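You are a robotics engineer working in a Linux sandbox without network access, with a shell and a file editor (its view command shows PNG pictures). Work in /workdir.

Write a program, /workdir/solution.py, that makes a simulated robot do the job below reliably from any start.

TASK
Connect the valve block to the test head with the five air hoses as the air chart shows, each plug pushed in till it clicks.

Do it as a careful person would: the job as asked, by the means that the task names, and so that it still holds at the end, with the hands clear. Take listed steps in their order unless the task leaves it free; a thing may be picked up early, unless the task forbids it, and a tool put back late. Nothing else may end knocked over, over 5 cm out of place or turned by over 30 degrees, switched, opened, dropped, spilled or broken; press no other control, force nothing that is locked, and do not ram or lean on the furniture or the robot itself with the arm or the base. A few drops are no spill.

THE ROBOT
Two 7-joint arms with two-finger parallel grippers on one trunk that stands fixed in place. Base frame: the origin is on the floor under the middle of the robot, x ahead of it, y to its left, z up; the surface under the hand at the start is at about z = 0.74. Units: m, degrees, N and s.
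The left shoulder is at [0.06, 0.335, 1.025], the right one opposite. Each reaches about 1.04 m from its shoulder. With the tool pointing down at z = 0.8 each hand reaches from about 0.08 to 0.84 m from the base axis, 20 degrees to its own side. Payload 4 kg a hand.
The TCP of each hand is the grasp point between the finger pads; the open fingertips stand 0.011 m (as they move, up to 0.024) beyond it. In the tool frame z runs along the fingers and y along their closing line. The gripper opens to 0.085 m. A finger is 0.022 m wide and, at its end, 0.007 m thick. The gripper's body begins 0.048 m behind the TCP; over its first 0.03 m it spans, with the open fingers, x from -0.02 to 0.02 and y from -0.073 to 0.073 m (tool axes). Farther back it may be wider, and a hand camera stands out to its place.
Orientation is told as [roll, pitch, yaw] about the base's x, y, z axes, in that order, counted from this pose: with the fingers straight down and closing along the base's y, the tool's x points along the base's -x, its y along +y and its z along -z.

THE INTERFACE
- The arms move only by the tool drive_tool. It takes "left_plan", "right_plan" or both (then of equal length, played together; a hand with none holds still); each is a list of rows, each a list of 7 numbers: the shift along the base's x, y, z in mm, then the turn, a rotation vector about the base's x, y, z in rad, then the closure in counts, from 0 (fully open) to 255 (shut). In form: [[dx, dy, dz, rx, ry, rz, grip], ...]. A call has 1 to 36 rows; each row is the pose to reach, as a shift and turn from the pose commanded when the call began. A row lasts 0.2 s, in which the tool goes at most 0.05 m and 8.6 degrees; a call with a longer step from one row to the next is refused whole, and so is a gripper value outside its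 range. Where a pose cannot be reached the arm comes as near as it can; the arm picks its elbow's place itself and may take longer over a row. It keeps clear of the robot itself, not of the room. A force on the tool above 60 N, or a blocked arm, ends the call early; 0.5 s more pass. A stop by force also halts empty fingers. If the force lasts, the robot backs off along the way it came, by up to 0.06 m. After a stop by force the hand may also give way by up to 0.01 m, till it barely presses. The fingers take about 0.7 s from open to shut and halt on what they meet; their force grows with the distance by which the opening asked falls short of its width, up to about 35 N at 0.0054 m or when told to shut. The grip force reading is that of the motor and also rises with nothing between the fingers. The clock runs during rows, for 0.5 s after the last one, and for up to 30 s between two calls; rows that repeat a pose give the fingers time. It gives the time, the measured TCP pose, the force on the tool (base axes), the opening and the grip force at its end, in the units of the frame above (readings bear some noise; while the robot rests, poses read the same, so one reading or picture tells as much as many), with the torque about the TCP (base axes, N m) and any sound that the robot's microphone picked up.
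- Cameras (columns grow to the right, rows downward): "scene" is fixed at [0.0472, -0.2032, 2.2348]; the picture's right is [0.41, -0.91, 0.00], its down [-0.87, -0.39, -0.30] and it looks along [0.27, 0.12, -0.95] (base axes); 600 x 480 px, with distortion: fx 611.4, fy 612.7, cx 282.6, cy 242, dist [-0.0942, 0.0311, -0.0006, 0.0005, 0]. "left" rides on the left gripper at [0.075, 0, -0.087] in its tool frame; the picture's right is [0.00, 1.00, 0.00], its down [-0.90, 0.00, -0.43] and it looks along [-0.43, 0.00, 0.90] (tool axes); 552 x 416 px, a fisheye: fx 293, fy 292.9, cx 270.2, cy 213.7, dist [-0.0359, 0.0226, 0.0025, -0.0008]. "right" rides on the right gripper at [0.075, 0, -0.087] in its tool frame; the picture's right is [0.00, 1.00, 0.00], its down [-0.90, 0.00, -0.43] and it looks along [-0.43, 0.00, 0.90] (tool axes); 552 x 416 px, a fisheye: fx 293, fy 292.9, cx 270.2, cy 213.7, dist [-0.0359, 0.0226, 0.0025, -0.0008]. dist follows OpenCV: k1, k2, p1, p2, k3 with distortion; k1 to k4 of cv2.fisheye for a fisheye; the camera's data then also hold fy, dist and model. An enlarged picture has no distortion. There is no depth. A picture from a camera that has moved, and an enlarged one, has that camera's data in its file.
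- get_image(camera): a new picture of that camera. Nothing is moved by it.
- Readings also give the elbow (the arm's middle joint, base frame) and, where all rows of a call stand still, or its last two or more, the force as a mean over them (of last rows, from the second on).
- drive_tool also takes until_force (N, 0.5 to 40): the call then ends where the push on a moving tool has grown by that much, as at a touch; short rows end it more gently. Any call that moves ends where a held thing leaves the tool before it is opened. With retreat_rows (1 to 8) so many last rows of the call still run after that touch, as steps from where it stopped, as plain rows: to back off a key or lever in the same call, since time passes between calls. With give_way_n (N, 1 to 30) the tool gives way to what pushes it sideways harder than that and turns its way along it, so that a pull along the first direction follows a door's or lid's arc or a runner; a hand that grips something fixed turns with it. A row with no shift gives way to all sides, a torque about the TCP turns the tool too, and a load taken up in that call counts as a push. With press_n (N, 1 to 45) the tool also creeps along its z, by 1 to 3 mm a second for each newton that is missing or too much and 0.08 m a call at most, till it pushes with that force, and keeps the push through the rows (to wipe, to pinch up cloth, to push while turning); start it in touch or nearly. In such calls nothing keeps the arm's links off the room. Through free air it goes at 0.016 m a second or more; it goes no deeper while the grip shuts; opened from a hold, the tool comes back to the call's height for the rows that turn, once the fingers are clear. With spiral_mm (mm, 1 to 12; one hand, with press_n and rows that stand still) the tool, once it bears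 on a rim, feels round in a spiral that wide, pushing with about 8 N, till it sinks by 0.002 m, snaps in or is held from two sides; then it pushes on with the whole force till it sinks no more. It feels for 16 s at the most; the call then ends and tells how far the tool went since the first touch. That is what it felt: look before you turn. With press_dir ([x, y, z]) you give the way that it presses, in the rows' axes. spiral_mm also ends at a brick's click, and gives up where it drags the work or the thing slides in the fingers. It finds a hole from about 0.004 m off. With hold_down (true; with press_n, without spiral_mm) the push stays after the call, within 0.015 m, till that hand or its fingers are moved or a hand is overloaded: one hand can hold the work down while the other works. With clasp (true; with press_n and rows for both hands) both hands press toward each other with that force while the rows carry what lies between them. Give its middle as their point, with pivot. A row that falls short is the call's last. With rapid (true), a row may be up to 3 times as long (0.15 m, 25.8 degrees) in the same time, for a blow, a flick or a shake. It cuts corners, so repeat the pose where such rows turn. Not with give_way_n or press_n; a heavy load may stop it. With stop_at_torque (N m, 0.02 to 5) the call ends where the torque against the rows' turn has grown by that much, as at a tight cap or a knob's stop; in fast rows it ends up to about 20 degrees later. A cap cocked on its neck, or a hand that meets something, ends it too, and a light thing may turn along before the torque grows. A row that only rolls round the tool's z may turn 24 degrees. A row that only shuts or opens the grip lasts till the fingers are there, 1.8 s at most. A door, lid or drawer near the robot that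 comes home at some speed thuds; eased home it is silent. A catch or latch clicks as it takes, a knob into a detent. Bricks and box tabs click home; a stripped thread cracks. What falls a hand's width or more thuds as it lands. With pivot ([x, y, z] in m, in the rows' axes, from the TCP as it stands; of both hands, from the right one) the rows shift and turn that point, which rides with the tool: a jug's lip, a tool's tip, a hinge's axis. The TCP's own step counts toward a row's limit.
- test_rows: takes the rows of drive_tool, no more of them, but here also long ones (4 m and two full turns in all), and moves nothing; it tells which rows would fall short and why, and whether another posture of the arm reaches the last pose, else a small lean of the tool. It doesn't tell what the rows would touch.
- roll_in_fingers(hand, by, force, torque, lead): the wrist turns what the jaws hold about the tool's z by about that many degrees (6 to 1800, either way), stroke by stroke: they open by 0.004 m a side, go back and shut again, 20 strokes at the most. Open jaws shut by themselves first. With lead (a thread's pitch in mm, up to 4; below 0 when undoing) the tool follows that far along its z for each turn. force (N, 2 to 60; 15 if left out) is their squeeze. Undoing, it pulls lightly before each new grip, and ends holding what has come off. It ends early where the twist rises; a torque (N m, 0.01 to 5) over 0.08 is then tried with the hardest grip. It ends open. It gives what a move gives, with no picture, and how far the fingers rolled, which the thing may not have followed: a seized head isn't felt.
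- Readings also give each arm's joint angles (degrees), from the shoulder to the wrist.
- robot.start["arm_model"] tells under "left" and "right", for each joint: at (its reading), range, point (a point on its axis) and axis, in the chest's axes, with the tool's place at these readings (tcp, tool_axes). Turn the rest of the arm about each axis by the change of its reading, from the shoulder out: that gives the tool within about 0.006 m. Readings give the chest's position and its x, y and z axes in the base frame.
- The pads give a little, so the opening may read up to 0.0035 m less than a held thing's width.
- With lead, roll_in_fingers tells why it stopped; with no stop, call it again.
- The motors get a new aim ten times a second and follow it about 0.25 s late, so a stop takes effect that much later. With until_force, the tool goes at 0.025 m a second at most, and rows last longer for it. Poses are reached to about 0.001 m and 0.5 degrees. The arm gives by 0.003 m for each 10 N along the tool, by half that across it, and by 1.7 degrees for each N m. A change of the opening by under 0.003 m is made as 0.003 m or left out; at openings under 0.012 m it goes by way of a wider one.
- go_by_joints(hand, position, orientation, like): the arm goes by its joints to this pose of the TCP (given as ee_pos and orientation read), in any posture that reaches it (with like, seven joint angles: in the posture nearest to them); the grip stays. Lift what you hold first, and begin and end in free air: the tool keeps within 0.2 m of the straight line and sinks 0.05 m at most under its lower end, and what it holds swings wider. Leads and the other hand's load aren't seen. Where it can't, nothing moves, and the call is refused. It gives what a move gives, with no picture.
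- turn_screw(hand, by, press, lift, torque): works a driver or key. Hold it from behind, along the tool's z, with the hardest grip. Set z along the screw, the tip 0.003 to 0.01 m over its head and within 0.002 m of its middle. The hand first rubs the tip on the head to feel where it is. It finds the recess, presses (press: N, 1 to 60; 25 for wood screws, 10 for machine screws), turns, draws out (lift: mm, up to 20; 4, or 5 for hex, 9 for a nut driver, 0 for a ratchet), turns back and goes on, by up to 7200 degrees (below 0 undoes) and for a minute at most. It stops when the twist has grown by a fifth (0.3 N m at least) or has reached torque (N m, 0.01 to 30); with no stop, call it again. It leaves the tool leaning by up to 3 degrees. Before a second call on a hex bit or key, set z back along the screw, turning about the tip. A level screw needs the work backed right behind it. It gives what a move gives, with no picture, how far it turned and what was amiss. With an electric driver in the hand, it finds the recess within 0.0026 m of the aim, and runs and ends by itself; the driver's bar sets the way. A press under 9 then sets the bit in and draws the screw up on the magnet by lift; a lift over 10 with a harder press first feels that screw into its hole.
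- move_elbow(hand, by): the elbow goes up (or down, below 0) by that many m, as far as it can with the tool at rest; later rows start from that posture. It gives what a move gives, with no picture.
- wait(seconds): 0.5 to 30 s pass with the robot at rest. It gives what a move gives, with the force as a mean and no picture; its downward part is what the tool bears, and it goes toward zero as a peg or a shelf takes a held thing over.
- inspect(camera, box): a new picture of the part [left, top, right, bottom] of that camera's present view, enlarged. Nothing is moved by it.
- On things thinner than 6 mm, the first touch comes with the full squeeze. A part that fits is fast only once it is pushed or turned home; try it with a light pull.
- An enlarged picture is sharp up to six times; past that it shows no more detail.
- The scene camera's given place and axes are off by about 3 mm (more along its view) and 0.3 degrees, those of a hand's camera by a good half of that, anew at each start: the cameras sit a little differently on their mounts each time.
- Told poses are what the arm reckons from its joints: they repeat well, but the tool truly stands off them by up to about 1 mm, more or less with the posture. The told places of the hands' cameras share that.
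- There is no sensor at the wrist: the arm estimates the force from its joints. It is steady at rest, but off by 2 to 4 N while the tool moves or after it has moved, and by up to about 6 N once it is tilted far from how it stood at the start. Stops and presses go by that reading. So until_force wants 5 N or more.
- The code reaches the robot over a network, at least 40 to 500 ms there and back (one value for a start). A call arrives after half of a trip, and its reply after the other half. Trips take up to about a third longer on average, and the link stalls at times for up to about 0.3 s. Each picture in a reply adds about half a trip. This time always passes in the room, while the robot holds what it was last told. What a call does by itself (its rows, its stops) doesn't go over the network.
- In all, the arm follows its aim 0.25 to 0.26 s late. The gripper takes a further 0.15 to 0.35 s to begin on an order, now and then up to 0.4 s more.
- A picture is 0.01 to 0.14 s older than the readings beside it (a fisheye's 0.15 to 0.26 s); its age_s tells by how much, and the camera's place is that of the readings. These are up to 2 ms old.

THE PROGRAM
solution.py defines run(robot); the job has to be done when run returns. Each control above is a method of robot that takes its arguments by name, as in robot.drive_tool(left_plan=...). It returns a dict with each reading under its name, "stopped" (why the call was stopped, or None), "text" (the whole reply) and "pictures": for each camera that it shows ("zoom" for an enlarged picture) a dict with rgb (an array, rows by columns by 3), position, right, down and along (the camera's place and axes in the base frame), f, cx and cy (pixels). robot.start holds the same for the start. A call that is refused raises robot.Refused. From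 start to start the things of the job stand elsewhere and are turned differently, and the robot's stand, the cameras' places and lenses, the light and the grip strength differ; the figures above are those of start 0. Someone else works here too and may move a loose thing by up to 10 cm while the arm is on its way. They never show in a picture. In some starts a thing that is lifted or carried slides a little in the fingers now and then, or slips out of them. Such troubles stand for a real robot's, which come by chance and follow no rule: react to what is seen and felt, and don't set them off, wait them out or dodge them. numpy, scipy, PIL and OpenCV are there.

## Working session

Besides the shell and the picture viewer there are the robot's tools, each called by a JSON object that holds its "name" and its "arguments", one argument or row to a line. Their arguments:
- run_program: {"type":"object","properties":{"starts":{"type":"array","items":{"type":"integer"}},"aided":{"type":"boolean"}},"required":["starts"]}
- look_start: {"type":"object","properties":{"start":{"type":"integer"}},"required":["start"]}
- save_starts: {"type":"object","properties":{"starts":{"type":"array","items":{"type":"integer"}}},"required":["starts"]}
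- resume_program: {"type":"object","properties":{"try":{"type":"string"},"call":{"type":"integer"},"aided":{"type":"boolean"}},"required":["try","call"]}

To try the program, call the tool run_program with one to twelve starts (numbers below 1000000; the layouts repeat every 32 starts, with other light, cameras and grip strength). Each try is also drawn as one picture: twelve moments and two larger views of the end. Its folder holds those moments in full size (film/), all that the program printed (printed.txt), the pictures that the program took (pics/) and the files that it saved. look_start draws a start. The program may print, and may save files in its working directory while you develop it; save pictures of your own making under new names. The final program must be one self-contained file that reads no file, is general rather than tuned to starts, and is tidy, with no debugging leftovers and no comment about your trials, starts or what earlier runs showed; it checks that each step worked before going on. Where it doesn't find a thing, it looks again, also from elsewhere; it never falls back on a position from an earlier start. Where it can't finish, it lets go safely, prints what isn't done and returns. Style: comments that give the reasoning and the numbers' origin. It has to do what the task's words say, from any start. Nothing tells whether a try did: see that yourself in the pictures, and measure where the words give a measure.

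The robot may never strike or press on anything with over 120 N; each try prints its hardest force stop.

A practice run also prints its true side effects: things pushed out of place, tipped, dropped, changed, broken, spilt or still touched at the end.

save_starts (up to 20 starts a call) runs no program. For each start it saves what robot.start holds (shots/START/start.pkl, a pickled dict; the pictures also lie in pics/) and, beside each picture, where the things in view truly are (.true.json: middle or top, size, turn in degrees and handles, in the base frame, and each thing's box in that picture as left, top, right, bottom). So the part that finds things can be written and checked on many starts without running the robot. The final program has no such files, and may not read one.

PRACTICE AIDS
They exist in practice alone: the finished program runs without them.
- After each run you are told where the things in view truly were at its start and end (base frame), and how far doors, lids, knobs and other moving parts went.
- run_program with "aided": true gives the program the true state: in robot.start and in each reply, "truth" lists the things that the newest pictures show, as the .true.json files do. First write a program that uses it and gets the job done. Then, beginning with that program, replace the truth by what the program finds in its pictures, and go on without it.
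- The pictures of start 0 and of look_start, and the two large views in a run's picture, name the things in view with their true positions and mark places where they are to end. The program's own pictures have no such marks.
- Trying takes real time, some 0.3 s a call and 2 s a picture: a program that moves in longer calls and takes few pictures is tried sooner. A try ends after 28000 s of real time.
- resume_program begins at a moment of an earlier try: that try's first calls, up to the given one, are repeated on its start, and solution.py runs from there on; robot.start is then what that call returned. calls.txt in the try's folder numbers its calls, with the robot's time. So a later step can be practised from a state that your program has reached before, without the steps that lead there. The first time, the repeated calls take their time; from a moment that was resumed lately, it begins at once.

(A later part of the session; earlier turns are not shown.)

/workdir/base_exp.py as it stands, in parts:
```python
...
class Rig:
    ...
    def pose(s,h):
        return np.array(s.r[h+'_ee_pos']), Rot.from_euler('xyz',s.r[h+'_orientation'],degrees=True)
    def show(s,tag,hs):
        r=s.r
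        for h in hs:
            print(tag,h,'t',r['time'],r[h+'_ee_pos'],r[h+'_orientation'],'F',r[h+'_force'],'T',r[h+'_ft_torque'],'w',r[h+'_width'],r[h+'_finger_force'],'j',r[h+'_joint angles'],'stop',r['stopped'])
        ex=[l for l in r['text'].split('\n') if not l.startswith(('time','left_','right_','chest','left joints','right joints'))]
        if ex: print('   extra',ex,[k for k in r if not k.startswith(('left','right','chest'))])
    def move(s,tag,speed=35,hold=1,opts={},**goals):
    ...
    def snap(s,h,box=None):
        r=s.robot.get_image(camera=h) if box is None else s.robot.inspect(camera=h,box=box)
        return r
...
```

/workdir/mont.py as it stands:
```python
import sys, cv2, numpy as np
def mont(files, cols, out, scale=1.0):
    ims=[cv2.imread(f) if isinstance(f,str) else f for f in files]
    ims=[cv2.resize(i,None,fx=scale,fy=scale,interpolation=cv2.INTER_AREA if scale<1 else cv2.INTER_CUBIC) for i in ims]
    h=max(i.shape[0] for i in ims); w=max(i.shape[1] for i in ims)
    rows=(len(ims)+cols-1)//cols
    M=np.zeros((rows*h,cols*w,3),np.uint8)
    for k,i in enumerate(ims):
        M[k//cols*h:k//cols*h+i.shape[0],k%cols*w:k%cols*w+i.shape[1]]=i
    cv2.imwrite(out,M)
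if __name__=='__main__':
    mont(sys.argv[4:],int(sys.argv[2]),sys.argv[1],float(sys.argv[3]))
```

{"name": "run_program", "arguments": {
  "starts": [0],
  "aided": true
}}

```text
start 0: the program ran to its end; ended at 22 s after 24 calls; force stops 0; side effects: ah white a is still touched; ah white b is still touched; picture: runs/004_start0/film.png
truly, at the start (base frame, m): blue air hose middle [0.312, -0.117, 0.744]; blue hose plug middle [0.282, 0.167, 0.748], turned -174.0 degrees; blue hose plug middle [0.343, -0.4, 0.748], turned 6.0 degrees; red air hose middle [0.388, 0.078, 0.744]; red hose plug middle [0.441, 0.358, 0.748], turned 169.0 degrees; red hose plug middle [0.334, -0.202, 0.749], turned -11.0 degrees; green air hose middle [0.332, -0.01, 0.744]; green hose plug middle [0.313, 0.274, 0.748], turned -176.0 degrees; green hose plug middle [0.351, -0.294, 0.748], turned 4.0 degrees; yellow air hose middle [0.487, 0.019, 0.744]; yellow hose plug middle [0.484, 0.303, 0.748], turned -173.0 degrees; yellow hose plug middle [0.483, -0.265, 0.748], turned 1.0 degrees; white air hose middle [0.479, -0.084, 0.746]; white hose plug middle [0.431, 0.197, 0.749], turned 15.0 degrees; white hose plug middle [0.503, -0.367, 0.749], turned 178.0 degrees; air chart middle [0.78, 0.261, 0.873], turned -86.0 degrees
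truly, at the end (base frame, m): blue air hose middle [0.312, -0.117, 0.744]; blue hose plug middle [0.282, 0.167, 0.748], turned -174.0 degrees; blue hose plug middle [0.343, -0.4, 0.748], turned 6.0 degrees; red air hose middle [0.37, 0.075, 0.745]; red hose plug middle [0.44, 0.35, 0.748], turned 168.0 degrees; red hose plug middle [0.335, -0.204, 0.749], turned 0.0 degrees; green air hose middle [0.328, -0.011, 0.744]; green hose plug middle [0.311, 0.273, 0.748], turned -175.0 degrees; green hose plug middle [0.355, -0.294, 0.748], turned 6.0 degrees; yellow air hose middle [0.487, 0.019, 0.744]; yellow hose plug middle [0.484, 0.303, 0.748], turned -173.0 degrees; yellow hose plug middle [0.483, -0.265, 0.748], turned 1.0 degrees; white air hose middle [0.378, -0.09, 0.768]; white hose plug middle [0.496, 0.043, 0.79], turned -91.0 degrees; white hose plug middle [0.497, -0.254, 0.792], turned -92.0 degrees; air chart middle [0.78, 0.261, 0.873], turned -86.0 degrees
y as much as was asked; the commanded pose now lies on the row's line, as far along as the tool got"] ['stopped', 'text', 'time', 'stopped in row 5 (left hand)', 'truth', 'pictures']
down right t 11.4 [0.503, -0.3605, 0.7637] [0.0, 0.0, -92.1] F [0.6, -0.4, 0.1] T [-0.13, 0.24, -0.07] w 0.0283 0.4 j [-21.0, 44.8, -25.5, 106.0, 31.0, 36.2, 64.3] stop stopped in row 6 (right hand): the force on the tool changed by as much as was asked; the commanded pose now lies on the row's line, as far along as the tool got
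   extra ["stopped in row 6 (right hand): the force on the tool changed by as much as was asked; the commanded pose now lies on the row's line, as far along as the tool got"] ['stopped', 'text', 'time', 'stopped in row 6 (right hand)', 'truth', 'pictures']
up left t 12.3 [0.4326, 0.1909, 0.7684] [0.2, 0.0, 105.0] F [-0.5, 3.1, 6.6] T [-0.35, 0.09, 0.15] w 0.0283 0.5 j [16.7, 37.8, -4.9, 115.4, 6.3, 27.1, 48.9] stop None
up right t 12.3 [0.5034, -0.3606, 0.7659] [0.1, 0.0, -92.0] F [0.2, -1.2, -0.9] T [-0.04, 0.08, -0.12] w 0.0283 0.1 j [-21.1, 44.6, -25.7, 106.0, 30.9, 36.4, 64.5] stop None
shut left t 14.0 [0.4317, 0.1904, 0.7677] [0.4, -0.1, 105.0] F [-1.3, -0.1, 6.7] T [-0.17, 0.25, 0.09] w 0.0184 34.6 j [16.7, 37.9, -4.9, 115.3, 6.2, 27.4, 48.8] stop None
shut right t 14.0 [0.5033, -0.3606, 0.7658] [0.1, 0.0, -91.5] F [1.4, -1.6, -1.2] T [0.08, 0.23, -0.15] w 0.0184 34.9 j [-21.2, 44.6, -25.8, 106.0, 31.0, 36.4, 64.8] stop None
lift left t 15.4 [0.4339, 0.192, 0.8486] [-0.4, -0.1, 105.0] F [-0.7, 1.6, -0.4] T [-0.25, -0.21, 0.05] w 0.0184 34.7 j [15.4, 27.8, -6.8, 112.1, 5.3, 40.1, 49.6] stop None
lift right t 15.4 [0.5035, -0.3415, 0.8502] [0.1, 0.0, -92.0] F [0.9, 0.2, 0.6] T [-0.14, 0.19, -0.01] w 0.0184 33.9 j [-22.7, 36.1, -31.6, 102.6, 24.5, 48.3, 67.3] stop None
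carry left t 19.6 [0.4701, 0.1003, 0.8399] [0.0, 0.0, 0.1] F [0.4, 1.3, 0.0] T [-0.17, 0.0, 0.04] w 0.0184 34.9 j [7.7, 40.6, -34.0, 97.6, 28.1, 50.6, 126.4] stop None
carry right t 19.6 [0.4696, -0.2539, 0.84] [-0.1, 0.1, -0.4] F [1.6, -1.0, -1.4] T [0.04, 0.23, -0.06] w 0.0184 34.2 j [-24.2, 43.0, -54.0, 107.7, 43.9, 53.0, 128.4] stop None
pre left t 21.2 [0.4895, 0.0436, 0.8094] [0.1, 0.0, 0.1] F [-0.3, 1.5, -0.2] T [-0.21, -0.24, -0.04] w 0.0184 35.2 j [15.0, 47.7, -31.9, 89.2, 29.8, 51.9, 122.6] stop None
pre right t 21.2 [0.4899, -0.2545, 0.8095] [-0.2, 0.0, 0.0] F [1.1, -0.4, -0.2] T [-0.19, 0.19, -0.05] w 0.0184 35.0 j [-21.8, 47.4, -50.7, 105.5, 47.3, 51.0, 127.9] stop None
```

```bash
cd /workdir; head -c 3500 runs/004_start0/printed.txt | cut -c1-330; ls runs/004_start0/pics/*.png | tr '\n' ' '; cat runs/004_start0/calls.txt | tr '\n' ';'; python3 mont.py view/a.png 4 0.8 $(ls runs/004_start0/pics/*.png | tail -n +5)
```

```text
<class 'list'>
[{'name': 'white hose plug', 'centre': [0.431, 0.197, 0.749], 'size': [0.018, 0.016, 0.046], 'yaw': 15.0, 'tilt': 92, 'foot_top_z': [0.736, 0.761]}, {'name': 'white hose plug', 'centre': [0.503, -0.367, 0.749], 'size': [0.018, 0.016, 0.046], 'yaw': 178.0, 'tilt': 92, 'foot_top_z': [0.736, 0.761]}] [{'name': 'white air hose', 'ce
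above left t 4.0 [0.4317, 0.1909, 0.86] [0.1, -0.1, 104.7] F [0.4, 1.6, -0.3] T [-0.23, -0.04, 0.01] w 0.0452 0.0 j [15.8, 26.6, -6.2, 111.3, 4.2, 42.6, 50.8] stop None
above right t 4.0 [0.5035, -0.3611, 0.8597] [-0.2, 0.0, -92.2] F [0.7, -1.1, -0.7] T [0.03, 0.08, -0.17] w 0.0452 0.0 j [-25.7, 35.6, -32.6, 101.4, 24.0, 50.3, 70.1] stop None
w left t 5.4 [0.4325, 0.1914, 0.8601] [0.1, -0.1, 105.2] F [0.8, 1.8, -0.3] T [-0.25, 0.0, 0.05] w 0.0352 0.1 j [15.8, 26.6, -6.1, 111.1, 4.1, 42.6, 50.5] stop None
w right t 5.4 [0.5035, -0.3611, 0.8597] [-0.2, 0.0, -92.2] F [0.5, -1.1, -0.7] T [0.02, 0.05, -0.15] w 0.0283 0.0 j [-25.7, 35.6, -32.6, 101.4, 24.0, 50.3, 70.1] stop None
w left t 6.5 [0.4325, 0.1906, 0.8001] [0.1, -0.1, 104.7] F [1.6, 1.8, 0.8] T [-0.39, 0.12, 0.08] w 0.0283 0.1 j [16.5, 33.7, -5.4, 114.4, 5.7, 32.3, 49.5] stop None
w right t 6.5 [0.5025, -0.3604, 0.8] [0.3, 0.2, -91.7] F [0.5, 0.0, -0.8] T [-0.17, 0.09, -0.16] w 0.0283 0.0 j [-23.3, 41.0, -28.7, 105.3, 28.5, 40.8, 66.9] stop None
down left t 8.9 [0.4325, 0.1909, 0.7687] [0.1, 0.1, 105.0] F [0.2, 1.5, 2.7] T [-0.23, 0.02, 0.16] w 0.0283 0.2 j [16.7, 37.7, -4.9, 115.5, 6.3, 27.1, 48.9] stop stopped in row 5 (left hand): the force on the tool changed by as much as was asked; the commanded pose now lies on the row's line, as far along as the tool got
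   extra ["stopped in row 5 (left hand): the force on the tool changed by as much as was asked; the commanded pose now lies on the row's line, as far along as the tool got"] ['stopped', 'text', 'time', 'stopped in row 5 (left hand)', 'truth', 'pictures']
down right t 11.4 [0.503, -0.3605, 0.7637] [0.0, 0.0, -92.1] F [0.6, -0.4, 0.1] T [-0.13, 0.24, -0.07] w 0.0283 0.4 j [-21.0, 44.8, -25.5, 106.0, 31.0, 36.2, 64.3] stop stopped in row 6 (right hand): the force on the tool changed by as much as was asked; the commanded pose now lies on the row's line, as far along as the tool got
   extra ["stopped in row 6 (right hand): the force on the tool changed by as much as was asked; the commanded pose now lies on the row's line, as far along as the tool got"] ['stopped', 'text', 'time', 'stopped in row 6 (right hand)', 'truth', 'pictures']
up left t 12.3 [0.4326, 0.1909, 0.7684] [0.2, 0.0, 105.0] F [-0.5, 3.1, 6.6] T [-0.35, 0.09, 0.15] w 0.0283 0.5 j [16.7, 37.8, -4.9, 115.4, 6.3, 27.1, 48.9] stop None
up right t 12.3 [0.5034, -0.3606, 0.7659] [0.1, 0.0, -92.0] F [0.2, -1.2, -0.9] T [-0.04, 0.08, -0.12] w 0.0283 0.1 j [-21.1, 44.6, -25.7, 106.0, 30.9, 36.4, 64.5] stop None
shut left t 14.0 [0.4317, 0.1904, 0.7677] [0.4, -0.1, 105.0] F [-1.3, -0.1, 6.7] T [-0.17, 0.25, 0.09] w 0.0184 34.6 j [16.7, 37.9, -4.9, 115.3, 6.2, 27.4, 48.8] stop None
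shut right t 14.0 [0.5033, -0.3606, 0.7658] [0.1, 0.0, -91.5] F [1.4, -1.6, -1.2] T [0.08, 0.23, -0.15] w 0.0184 34.9 j [-21.2, 44.6, -25.8, 106.0, 31.0, 36.4, 64.8] stop None
lift left t 15.4 [0.4339, 0.192, 0.8486] [-0.4, -0.1, 105.0] F [-0.7, 1.6, -0.4] T [-0.25, -0.21, 0.05] w 0.0184 34.7 j [15.4, 27.
runs/004_start0/pics/000_left.png runs/004_start0/pics/000_right.png runs/004_start0/pics/000_scene.png runs/004_start0/pics/001_scene.png runs/004_start0/pics/006_left.png runs/004_start0/pics/007_zoom.png runs/004_start0/pics/012_zoom.png runs/004_start0/pics/014_zoom.png runs/004_start0/pics/016_zoom.png runs/004_start0/pics/017_zoom.png runs/004_start0/pics/018_scene.png runs/004_start0/pics/020_scene.png runs/004_start0/pics/021_left.png runs/004_start0/pics/022_right.png runs/004_start0/pics/024_zoom.png runs/004_start0/pics/025_zoom.png runs/004_start0/pics/026_scene.png 1 0.1 s get_image;2 4.0 s drive_tool;3 5.4 s drive_tool;4 6.5 s drive_tool;5 6.6 s get_image;6 6.7 s inspect;7 8.9 s drive_tool;8 11.4 s drive_tool;9 12.3 s drive_tool;10 12.4 s inspect;11 14.0 s drive_tool;12 14.0 s inspect;13 15.4 s drive_tool;14 15.5 s inspect;15 15.6 s inspect;16 15.6 s get_image;17 19.6 s drive_tool;18 19.7 s get_image;19 19.8 s get_image;20 19.9 s get_image;21 21.2 s drive_tool;22 21.3 s inspect;23 21.4 s inspect;24 21.5 s get_image;
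```

View /workdir/view/a.png

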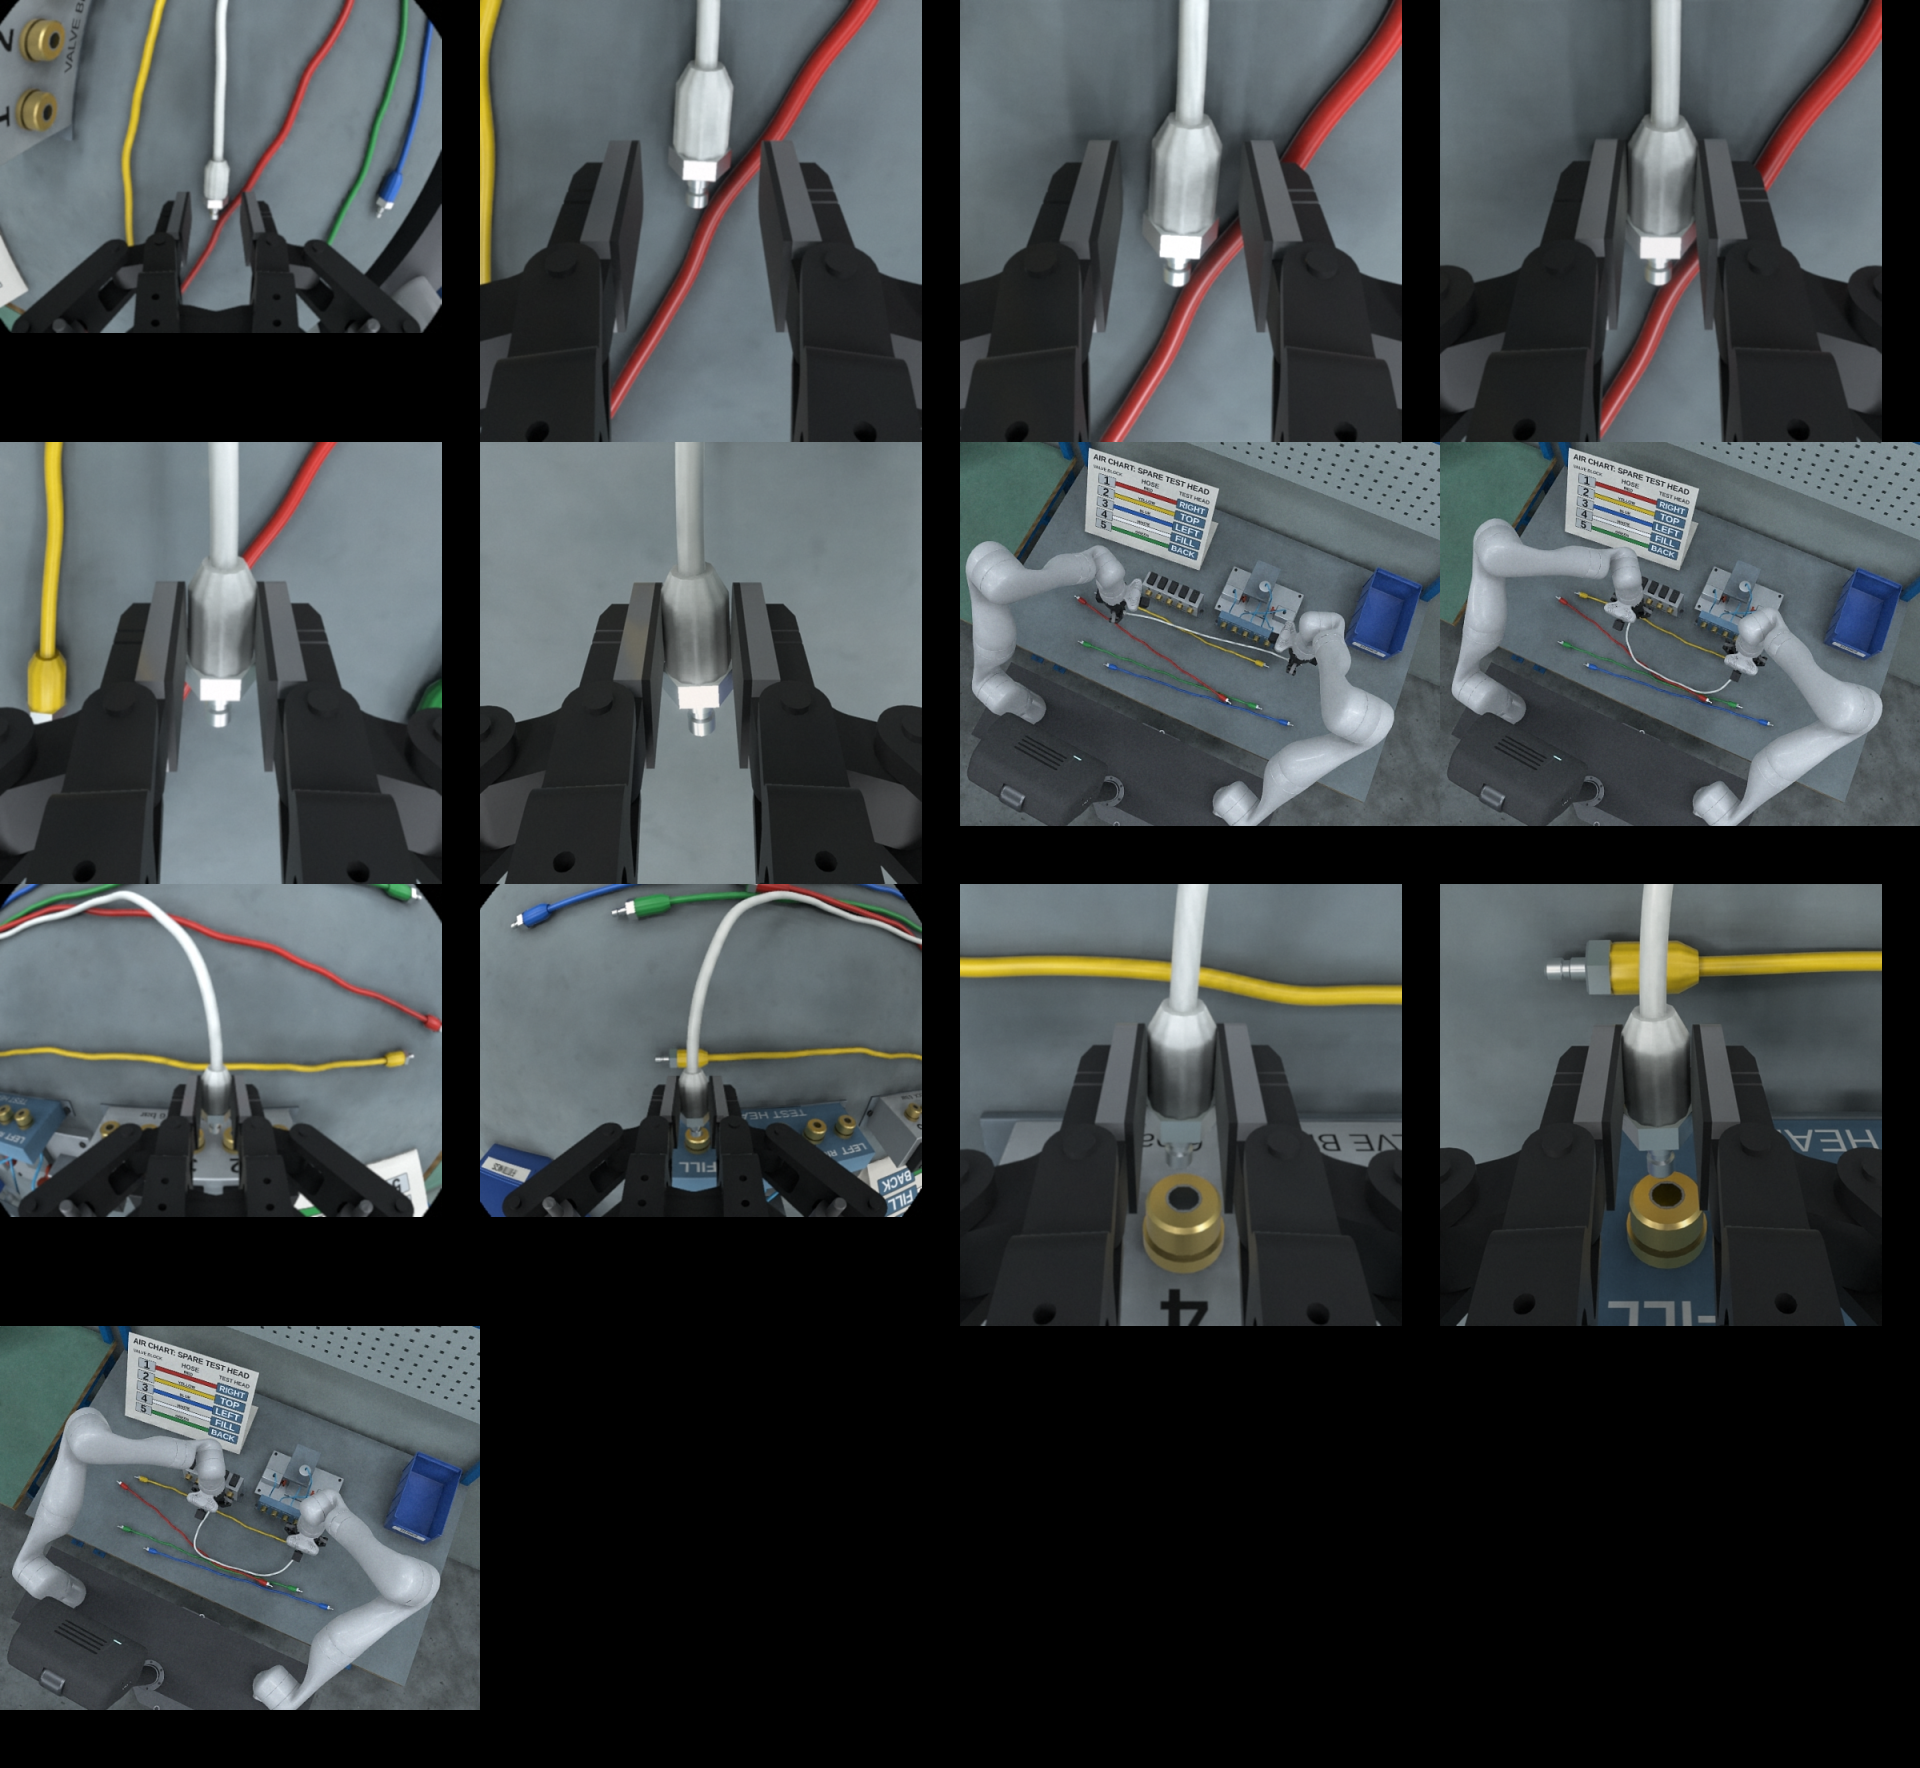

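```bash
cd /workdir; cat > exp2.py <<'E'
def run(robot):
    g=Rig(robot); g.grip={'left':255,'right':255}
    g.r=robot.wait(seconds=0.5)
    B=[200,210,340,350]
    def tr(r):
        print('   truth',[(t['centre'],t['yaw'],t['tilt']) for t in r.get('truth',[]) if t['name']=='white hose plug'])
    tr(g.snap('scene'))
    g.move('pre',left=([0.497,0.0445,0.8112],[0,0,0],None))
    for k in range(14):
        p,_=g.pose('left')
        g.r=robot.drive_tool(left_plan=[[1.5,0,0,0,0,0,255]]*3); g.show('step',['left']); tr(g.r)
        if k%3==0: g.snap('left',B)
        if abs(g.r['left_force'][0])>40: break
    g.snap('left',B)
    g.move('pre',right=([0.497,-0.2533,0.8090],[0,0,0],None))
    g.r=robot.drive_tool(right_plan=[[0,0,0,0,0,0,255]]*3,press_n=25,press_dir=[1,0,0],spiral_mm=4); g.show('spiral',['right']); tr(g.r)
    g.snap('right',B)
    tr(g.snap('scene'))
E
cat base_exp.py exp2.py > solution.py
```

```text
(no output)
```

{"name": "resume_program", "arguments": {
  "try": "runs/004_start0",
  "call": 21,
  "aided": true
}}

```text
start 0: the program ran to its end; ended at 46 s after 27 calls; force stops 0; side effects: ah white a is still touched; ah white b is still touched; picture: runs/005_start0/film.png
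truly, at the start (base frame, m): blue air hose middle [0.312, -0.117, 0.744]; blue hose plug middle [0.282, 0.167, 0.748], turned -174.0 degrees; blue hose plug middle [0.343, -0.4, 0.748], turned 6.0 degrees; red air hose middle [0.388, 0.078, 0.744]; red hose plug middle [0.441, 0.358, 0.748], turned 169.0 degrees; red hose plug middle [0.334, -0.202, 0.749], turned -11.0 degrees; green air hose middle [0.332, -0.01, 0.744]; green hose plug middle [0.313, 0.274, 0.748], turned -176.0 degrees; green hose plug middle [0.351, -0.294, 0.748], turned 4.0 degrees; yellow air hose middle [0.487, 0.019, 0.744]; yellow hose plug middle [0.484, 0.303, 0.748], turned -173.0 degrees; yellow hose plug middle [0.483, -0.265, 0.748], turned 1.0 degrees; white air hose middle [0.479, -0.084, 0.746]; white hose plug middle [0.431, 0.197, 0.749], turned 15.0 degrees; white hose plug middle [0.503, -0.367, 0.749], turned 178.0 degrees; air chart middle [0.78, 0.261, 0.873], turned -86.0 degrees
truly, at the end (base frame, m): blue air hose middle [0.309, -0.117, 0.744]; blue hose plug middle [0.281, 0.167, 0.748], turned -174.0 degrees; blue hose plug middle [0.342, -0.4, 0.748], turned 8.0 degrees; red air hose middle [0.363, 0.077, 0.746]; red hose plug middle [0.443, 0.35, 0.748], turned 162.0 degrees; red hose plug middle [0.324, -0.202, 0.748], turned 4.0 degrees; green air hose middle [0.322, -0.011, 0.744]; green hose plug middle [0.314, 0.274, 0.748], turned -178.0 degrees; green hose plug middle [0.353, -0.293, 0.748], turned 13.0 degrees; yellow air hose middle [0.487, 0.019, 0.744]; yellow hose plug middle [0.484, 0.303, 0.748], turned -173.0 degrees; yellow hose plug middle [0.483, -0.265, 0.748], turned 1.0 degrees; white air hose middle [0.389, -0.094, 0.767]; white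 hose plug middle [0.515, 0.045, 0.791], turned -87.0 degrees; white hose plug middle [0.52, -0.252, 0.792], turned -90.0 degrees; air chart middle [0.78, 0.261, 0.873], turned -86.0 degrees
[0.5073, 0.0449, 0.8118] [0.0, 0.8, 0.1] F [-6.3, 2.7, 1.9] T [-0.11, 0.0, -0.01] w 0.0184 35.0 j [14.1, 49.4, -32.4, 85.0, 29.2, 54.9, 125.3] stop None
   truth [([0.514, 0.045, 0.792], -90.0, 91), ([0.498, -0.254, 0.793], -92.0, 92)]
step left t 35.2 [0.5077, 0.045, 0.8118] [0.0, 0.9, 0.0] F [-8.5, 2.1, 2.4] T [-0.11, 0.03, -0.02] w 0.0184 34.2 j [13.9, 49.5, -32.5, 84.8, 29.2, 55.1, 125.5] stop None
   truth [([0.514, 0.045, 0.792], -90.0, 90), ([0.498, -0.254, 0.793], -92.0, 92)]
step left t 36.4 [0.508, 0.0449, 0.8118] [0.1, 1.1, 0.0] F [-10.5, 2.9, 3.2] T [-0.05, 0.07, 0.01] w 0.0184 34.7 j [14.0, 49.6, -32.5, 84.5, 29.1, 55.4, 125.6] stop None
   truth [([0.514, 0.045, 0.792], -90.0, 90), ([0.497, -0.254, 0.793], -92.0, 92)]
step left t 37.6 [0.5083, 0.0449, 0.8118] [0.1, 1.2, 0.0] F [-11.9, 2.8, 3.5] T [-0.05, 0.09, 0.01] w 0.0184 34.8 j [13.9, 49.7, -32.6, 84.3, 29.0, 55.6, 125.8] stop None
   truth [([0.515, 0.045, 0.792], -90.0, 91), ([0.497, -0.254, 0.793], -92.0, 92)]
step left t 38.7 [0.509, 0.0448, 0.8115] [0.2, 1.4, 0.0] F [-14.4, 3.9, 3.8] T [-0.06, 0.08, 0.06] w 0.0184 35.0 j [13.9, 49.9, -32.6, 84.0, 29.0, 55.9, 125.9] stop None
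   truth [([0.515, 0.045, 0.791], -88.0, 92), ([0.497, -0.254, 0.793], -92.0, 92)]
step left t 40.0 [0.509, 0.0448, 0.8115] [0.2, 1.5, -0.1] F [-16.3, 3.9, 4.8] T [-0.05, 0.11, 0.06] w 0.0184 35.2 j [13.9, 50.0, -32.6, 83.8, 28.9, 56.1, 126.1] stop None
   truth [([0.515, 0.045, 0.791], -88.0, 92), ([0.497, -0.254, 0.793], -92.0, 92)]
pre right t 41.0 [0.4973, -0.253, 0.8088] [0.3, 0.1, 0.0] F [1.3, -0.9, -0.1] T [-0.07, 0.24, 0.02] w 0.0184 34.7 j [-21.8, 48.3, -50.8, 103.9, 47.0, 51.7, 129.0] stop None
spiral right t 46.1 [0.5164, -0.2522, 0.8103] [0.1, 9.7, 0.1] F [-1.9, -0.1, -1.3] T [-0.32, 0.36, -0.11] w 0.0181 34.6 j [-19.5, 55.1, -51.6, 89.4, 40.4, 66.7, 138.0] stop stopped in row 3 (right hand): it sank and bears again, or is held from two sides; the commanded pose is now the measured one
   extra ['the right tool went since the first touch: [0.0129, 0.0008, 0.0019]', 'heard: snap', 'stopped in row 3 (right hand): it sank and bears again, or is held from two sides; the commanded pose is now the measured one'] ['stopped', 'text', 'time', 'the right tool went since the first touch', 'heard', 'stopped in row 3 (right hand)', 'truth', 'pictures']
   truth [([0.515, 0.045, 0.791], -87.0, 92), ([0.52, -0.252, 0.792], -90.0, 90)]
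   truth [([0.515, 0.045, 0.791], -87.0, 92), ([0.52, -0.252, 0.792], -90.0, 90)]
```

```bash
cd /workdir; cut -c1-130 runs/005_start0/printed.txt | head -32; python3 mont.py view/a.png 4 0.8 $(ls runs/005_start0/pics/*zoom.png | tail -n 7)
```

```text
   truth [([0.496, 0.043, 0.79], -91.0, 90), ([0.497, -0.254, 0.792], -92.0, 92)]
pre left t 23.4 [0.4976, 0.0456, 0.8109] [-0.2, 0.4, 0.1] F [-0.3, 2.0, 0.5] T [-0.32, -0.21, -0.03] w 0.0184 34.4 j [14.2, 48.3, 
step left t 24.5 [0.4987, 0.0451, 0.8111] [-0.1, 0.4, 0.1] F [-0.3, 1.2, -0.4] T [-0.29, -0.23, -0.02] w 0.0184 34.7 j [14.2, 48.4
   truth [([0.505, 0.045, 0.791], -92.0, 90), ([0.497, -0.254, 0.792], -92.0, 92)]
step left t 25.8 [0.5001, 0.0445, 0.811] [-0.2, 0.4, 0.1] F [1.1, 1.0, -1.2] T [-0.21, 0.0, -0.04] w 0.0184 34.3 j [14.2, 48.6, -3
   truth [([0.507, 0.044, 0.791], -92.0, 90), ([0.497, -0.254, 0.792], -92.0, 92)]
step left t 26.9 [0.5015, 0.0451, 0.8115] [-0.2, 0.4, 0.1] F [0.6, 1.2, -2.6] T [-0.25, -0.06, -0.06] w 0.0184 34.5 j [14.1, 48.6,
   truth [([0.508, 0.045, 0.792], -92.0, 90), ([0.497, -0.254, 0.792], -92.0, 92)]
step left t 28.1 [0.5025, 0.0451, 0.8117] [-0.1, 0.4, 0.1] F [-1.9, 2.1, 0.0] T [-0.16, -0.13, -0.01] w 0.0184 34.7 j [14.2, 48.7,
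   truth [([0.509, 0.045, 0.792], -90.0, 90), ([0.497, -0.254, 0.792], -92.0, 92)]
step left t 29.3 [0.5031, 0.0451, 0.8115] [-0.1, 0.5, 0.0] F [-2.8, 1.8, -0.1] T [-0.18, -0.09, -0.03] w 0.0184 34.5 j [14.1, 48.8
   truth [([0.51, 0.045, 0.792], -90.0, 90), ([0.497, -0.254, 0.793], -92.0, 92)]
step left t 30.5 [0.5039, 0.0449, 0.8116] [0.0, 0.7, 0.1] F [-4.8, 2.6, 1.1] T [-0.14, -0.08, -0.03] w 0.0184 34.9 j [14.1, 49.0, 
   truth [([0.51, 0.045, 0.792], -90.0, 90), ([0.497, -0.254, 0.793], -92.0, 92)]
step left t 31.6 [0.5042, 0.0449, 0.8116] [0.0, 0.7, 0.1] F [-5.5, 3.2, 1.1] T [-0.2, -0.05, -0.02] w 0.0184 34.8 j [14.1, 49.1, -
   truth [([0.511, 0.045, 0.792], -90.0, 90), ([0.497, -0.254, 0.793], -92.0, 92)]
step left t 32.9 [0.5051, 0.045, 0.8117] [0.0, 0.9, 0.0] F [-6.6, 2.7, 1.0] T [-0.17, 0.07, -0.02] w 0.0184 34.1 j [14.0, 49.2, -3
   truth [([0.511, 0.045, 0.792], -90.0, 90), ([0.498, -0.253, 0.793], -92.0, 92)]
step left t 34.0 [0.5073, 0.0449, 0.8118] [0.0, 0.8, 0.1] F [-6.3, 2.7, 1.9] T [-0.11, 0.0, -0.01] w 0.0184 35.0 j [14.1, 49.4, -3
   truth [([0.514, 0.045, 0.792], -90.0, 91), ([0.498, -0.254, 0.793], -92.0, 92)]
step left t 35.2 [0.5077, 0.045, 0.8118] [0.0, 0.9, 0.0] F [-8.5, 2.1, 2.4] T [-0.11, 0.03, -0.02] w 0.0184 34.2 j [13.9, 49.5, -3
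   truth [([0.514, 0.045, 0.792], -90.0, 90), ([0.498, -0.254, 0.793], -92.0, 92)]
step left t 36.4 [0.508, 0.0449, 0.8118] [0.1, 1.1, 0.0] F [-10.5, 2.9, 3.2] T [-0.05, 0.07, 0.01] w 0.0184 34.7 j [14.0, 49.6, -3
   truth [([0.514, 0.045, 0.792], -90.0, 90), ([0.497, -0.254, 0.793], -92.0, 92)]
step left t 37.6 [0.5083, 0.0449, 0.8118] [0.1, 1.2, 0.0] F [-11.9, 2.8, 3.5] T [-0.05, 0.09, 0.01] w 0.0184 34.8 j [13.9, 49.7, -
   truth [([0.515, 0.045, 0.792], -90.0, 91), ([0.497, -0.254, 0.793], -92.0, 92)]
step left t 38.7 [0.509, 0.0448, 0.8115] [0.2, 1.4, 0.0] F [-14.4, 3.9, 3.8] T [-0.06, 0.08, 0.06] w 0.0184 35.0 j [13.9, 49.9, -3
   truth [([0.515, 0.045, 0.791], -88.0, 92), ([0.497, -0.254, 0.793], -92.0, 92)]
step left t 40.0 [0.509, 0.0448, 0.8115] [0.2, 1.5, -0.1] F [-16.3, 3.9, 4.8] T [-0.05, 0.11, 0.06] w 0.0184 35.2 j [13.9, 50.0, -
   truth [([0.515, 0.045, 0.791], -88.0, 92), ([0.497, -0.254, 0.793], -92.0, 92)]
pre right t 41.0 [0.4973, -0.253, 0.8088] [0.3, 0.1, 0.0] F [1.3, -0.9, -0.1] T [-0.07, 0.24, 0.02] w 0.0184 34.7 j [-21.8, 48.3, 
spiral right t 46.1 [0.5164, -0.2522, 0.8103] [0.1, 9.7, 0.1] F [-1.9, -0.1, -1.3] T [-0.32, 0.36, -0.11] w 0.0181 34.6 j [-19.5, 
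```

View /workdir/view/a.png

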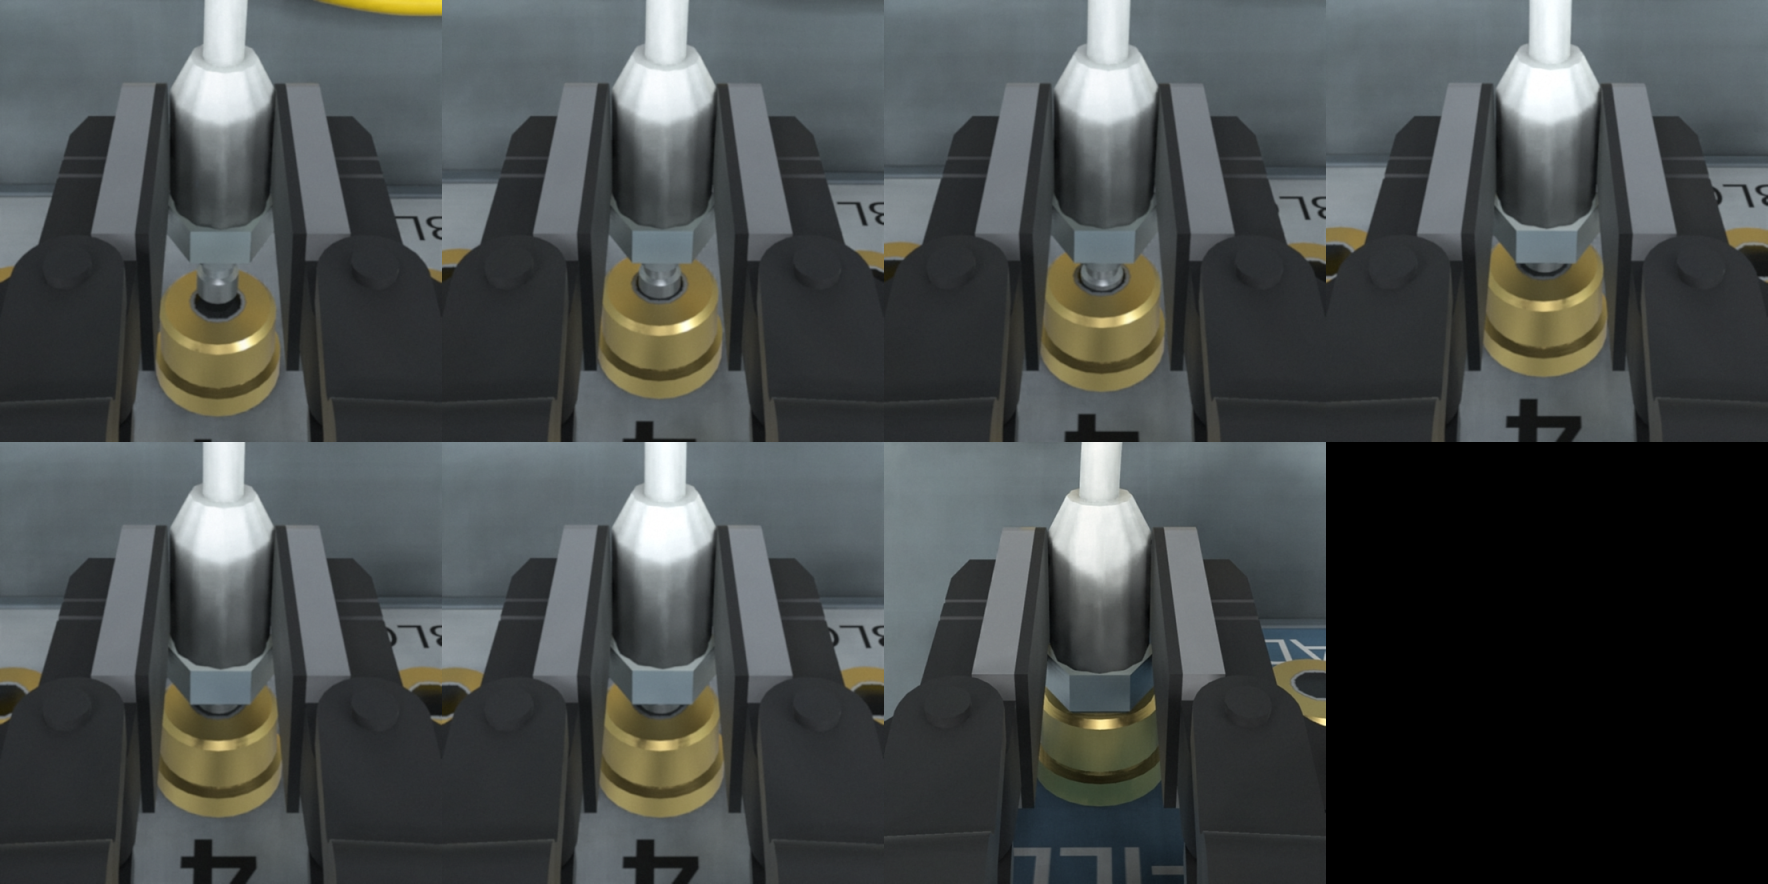

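```bash
cd /workdir; cat > exp2.py <<'E'
def run(robot):
    g=Rig(robot); g.grip={'left':255,'right':255}
    g.r=robot.wait(seconds=0.5)
    B=[200,210,340,350]
    def tr(r):
        print('   truth',[(t['centre'],t['yaw'],t['tilt']) for t in r.get('truth',[]) if t['name']=='white hose plug'])
    tr(g.snap('scene'))
    for k in range(14):
        g.r=robot.drive_tool(left_plan=[[2,0,0,0,0,0,255]]*3); g.show('step',['left']); tr(g.r)
        if abs(g.r['left_force'][0])>40 or 'heard' in g.r: break
    g.snap('left',B)
    for k in range(12):
        g.r=robot.drive_tool(left_plan=[[-3,0,0,0,0,0,255]]*3); g.show('back',['left']); tr(g.r)
        if g.r['left_force'][0]>10: break
    g.r=robot.drive_tool(left_plan=[[5,0,0,0,0,0,255]]*3); g.show('back',['left']); tr(g.r)
    g.move('open',left=(None,None,180),right=(None,None,180))
    g.snap('left',B)
    g.move('up',left=([0.505,0.045,0.87],[0,0,0],None),right=([0.505,-0.252,0.87],[0,0,0],None))
    g.snap('left');g.snap('right')
    tr(g.snap('scene'))
E
cat base_exp.py exp2.py > solution.py; tail -3 runs/005_start0/calls.txt
```

```text
46 46.1 s drive_tool
47 46.1 s inspect
48 46.2 s get_image
```

{"name": "resume_program", "arguments": {
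  "try": "runs/005_start0",
  "call": 46,
  "aided": true
}}

```text
start 0: the program ran to its end; ended at 81 s after 36 calls; force stops 0; side effects: none; picture: runs/006_start0/film.png
truly, at the start (base frame, m): blue air hose middle [0.312, -0.117, 0.744]; blue hose plug middle [0.282, 0.167, 0.748], turned -174.0 degrees; blue hose plug middle [0.343, -0.4, 0.748], turned 6.0 degrees; red air hose middle [0.388, 0.078, 0.744]; red hose plug middle [0.441, 0.358, 0.748], turned 169.0 degrees; red hose plug middle [0.334, -0.202, 0.749], turned -11.0 degrees; green air hose middle [0.332, -0.01, 0.744]; green hose plug middle [0.313, 0.274, 0.748], turned -176.0 degrees; green hose plug middle [0.351, -0.294, 0.748], turned 4.0 degrees; yellow air hose middle [0.487, 0.019, 0.744]; yellow hose plug middle [0.484, 0.303, 0.748], turned -173.0 degrees; yellow hose plug middle [0.483, -0.265, 0.748], turned 1.0 degrees; white air hose middle [0.479, -0.084, 0.746]; white hose plug middle [0.431, 0.197, 0.749], turned 15.0 degrees; white hose plug middle [0.503, -0.367, 0.749], turned 178.0 degrees; air chart middle [0.78, 0.261, 0.873], turned -86.0 degrees
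truly, at the end (base frame, m): blue air hose middle [0.309, -0.117, 0.744]; blue hose plug middle [0.281, 0.167, 0.748], turned -174.0 degrees; blue hose plug middle [0.342, -0.4, 0.748], turned 8.0 degrees; red air hose middle [0.361, 0.076, 0.745]; red hose plug middle [0.441, 0.349, 0.748], turned 163.0 degrees; red hose plug middle [0.324, -0.202, 0.748], turned 5.0 degrees; green air hose middle [0.321, -0.01, 0.744]; green hose plug middle [0.314, 0.274, 0.748], turned -179.0 degrees; green hose plug middle [0.353, -0.292, 0.748], turned 11.0 degrees; yellow air hose middle [0.487, 0.019, 0.744]; yellow hose plug middle [0.484, 0.304, 0.748], turned -173.0 degrees; yellow hose plug middle [0.483, -0.265, 0.748], turned 1.0 degrees; white air hose middle [0.404, -0.082, 0.758]; white hose plug middle [0.516, 0.135, 0.749], turned -51.0 degrees; white hose plug middle [0.52, -0.252, 0.792], turned -90.0 degrees; air chart middle [0.78, 0.261, 0.873], turned -86.0 degrees
0.809] [0.1, 1.4, -0.1] F [3.3, -2.3, -6.7] T [-0.12, -0.11, -0.12] w 0.0184 34.5 j [13.7, 51.0, -32.7, 82.1, 29.2, 56.8, 126.9] stop None
   truth [([0.517, 0.044, 0.791], -86.0, 92), ([0.52, -0.252, 0.792], -90.0, 90)]
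back left t 72.7 [0.519, 0.0446, 0.8094] [-0.1, 1.0, -0.1] F [8.9, -3.1, -7.7] T [-0.23, -0.13, -0.17] w 0.0181 34.6 j [13.6, 50.7, -32.7, 82.7, 29.4, 56.1, 126.6] stop None
   truth [([0.517, 0.044, 0.792], -88.0, 91), ([0.52, -0.252, 0.792], -90.0, 90)]
back left t 73.9 [0.5103, 0.0448, 0.8107] [0.2, 1.6, -0.1] F [-0.8, 1.0, -1.4] T [-0.09, 0.18, -0.1] w 0.0184 34.7 j [13.8, 50.3, -32.8, 83.5, 29.1, 56.4, 126.2] stop None
   truth [([0.508, 0.045, 0.793], -91.0, 90), ([0.52, -0.252, 0.792], -90.0, 90)]
back left t 75.0 [0.5079, 0.0446, 0.8113] [0.2, 1.4, -0.1] F [0.8, 1.0, -0.1] T [-0.07, 0.02, -0.07] w 0.0184 34.5 j [13.9, 49.9, -32.8, 84.2, 29.2, 55.9, 125.7] stop None
   truth [([0.506, 0.044, 0.793], -90.0, 90), ([0.52, -0.252, 0.792], -90.0, 90)]
back left t 76.2 [0.505, 0.0452, 0.8105] [0.2, 1.4, -0.1] F [2.2, 0.1, 0.3] T [0.09, 0.2, 0.02] w 0.0184 34.3 j [13.9, 49.7, -32.8, 84.9, 29.2, 55.5, 125.5] stop None
   truth [([0.502, 0.045, 0.793], -90.0, 90), ([0.52, -0.252, 0.792], -90.0, 90)]
back left t 77.3 [0.5018, 0.0451, 0.8113] [0.2, 1.4, -0.1] F [2.5, 1.2, 1.2] T [-0.07, 0.27, 0.09] w 0.0184 35.3 j [13.9, 49.4, -32.9, 85.4, 29.1, 55.3, 125.2] stop None
   truth [([0.499, 0.045, 0.794], -90.0, 90), ([0.52, -0.252, 0.792], -90.0, 90)]
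back left t 78.5 [0.5067, 0.0454, 0.8109] [0.2, 1.4, -0.1] F [0.4, 0.3, 1.0] T [0.04, 0.02, -0.06] w 0.0184 34.9 j [13.8, 49.8, -32.9, 84.5, 29.2, 55.7, 125.7] stop None
   truth [([0.504, 0.045, 0.793], -90.0, 90), ([0.52, -0.252, 0.792], -90.0, 90)]
open left t 79.9 [0.5067, 0.0454, 0.811] [0.2, 1.4, -0.1] F [0.3, 0.1, 1.1] T [0.04, 0.03, -0.06] w 0.0249 0.1 j [13.8, 49.8, -32.9, 84.5, 29.2, 55.7, 125.7] stop None
open right t 79.9 [0.5175, -0.2521, 0.81] [0.2, 9.7, 0.1] F [1.1, -0.2, -0.9] T [-0.16, 0.37, -0.11] w 0.0249 0.1 j [-19.5, 55.2, -51.5, 89.2, 40.5, 66.7, 138.1] stop None
up left t 81.1 [0.5048, 0.0445, 0.8702] [0.1, 0.3, -0.1] F [0.9, 1.7, 0.4] T [-0.31, 0.06, 0.01] w 0.0249 0.1 j [13.0, 44.5, -35.1, 82.7, 27.1, 61.7, 126.7] stop None
up right t 81.1 [0.5038, -0.2522, 0.8699] [0.0, -0.4, 0.2] F [1.2, -0.7, -1.4] T [-0.15, 0.29, -0.02] w 0.0249 0.0 j [-24.0, 43.2, -55.4, 99.8, 41.2, 59.3, 133.8] stop None
   truth [([0.516, 0.135, 0.749], -51.0, 90), ([0.52, -0.252, 0.792], -90.0, 90)]
```

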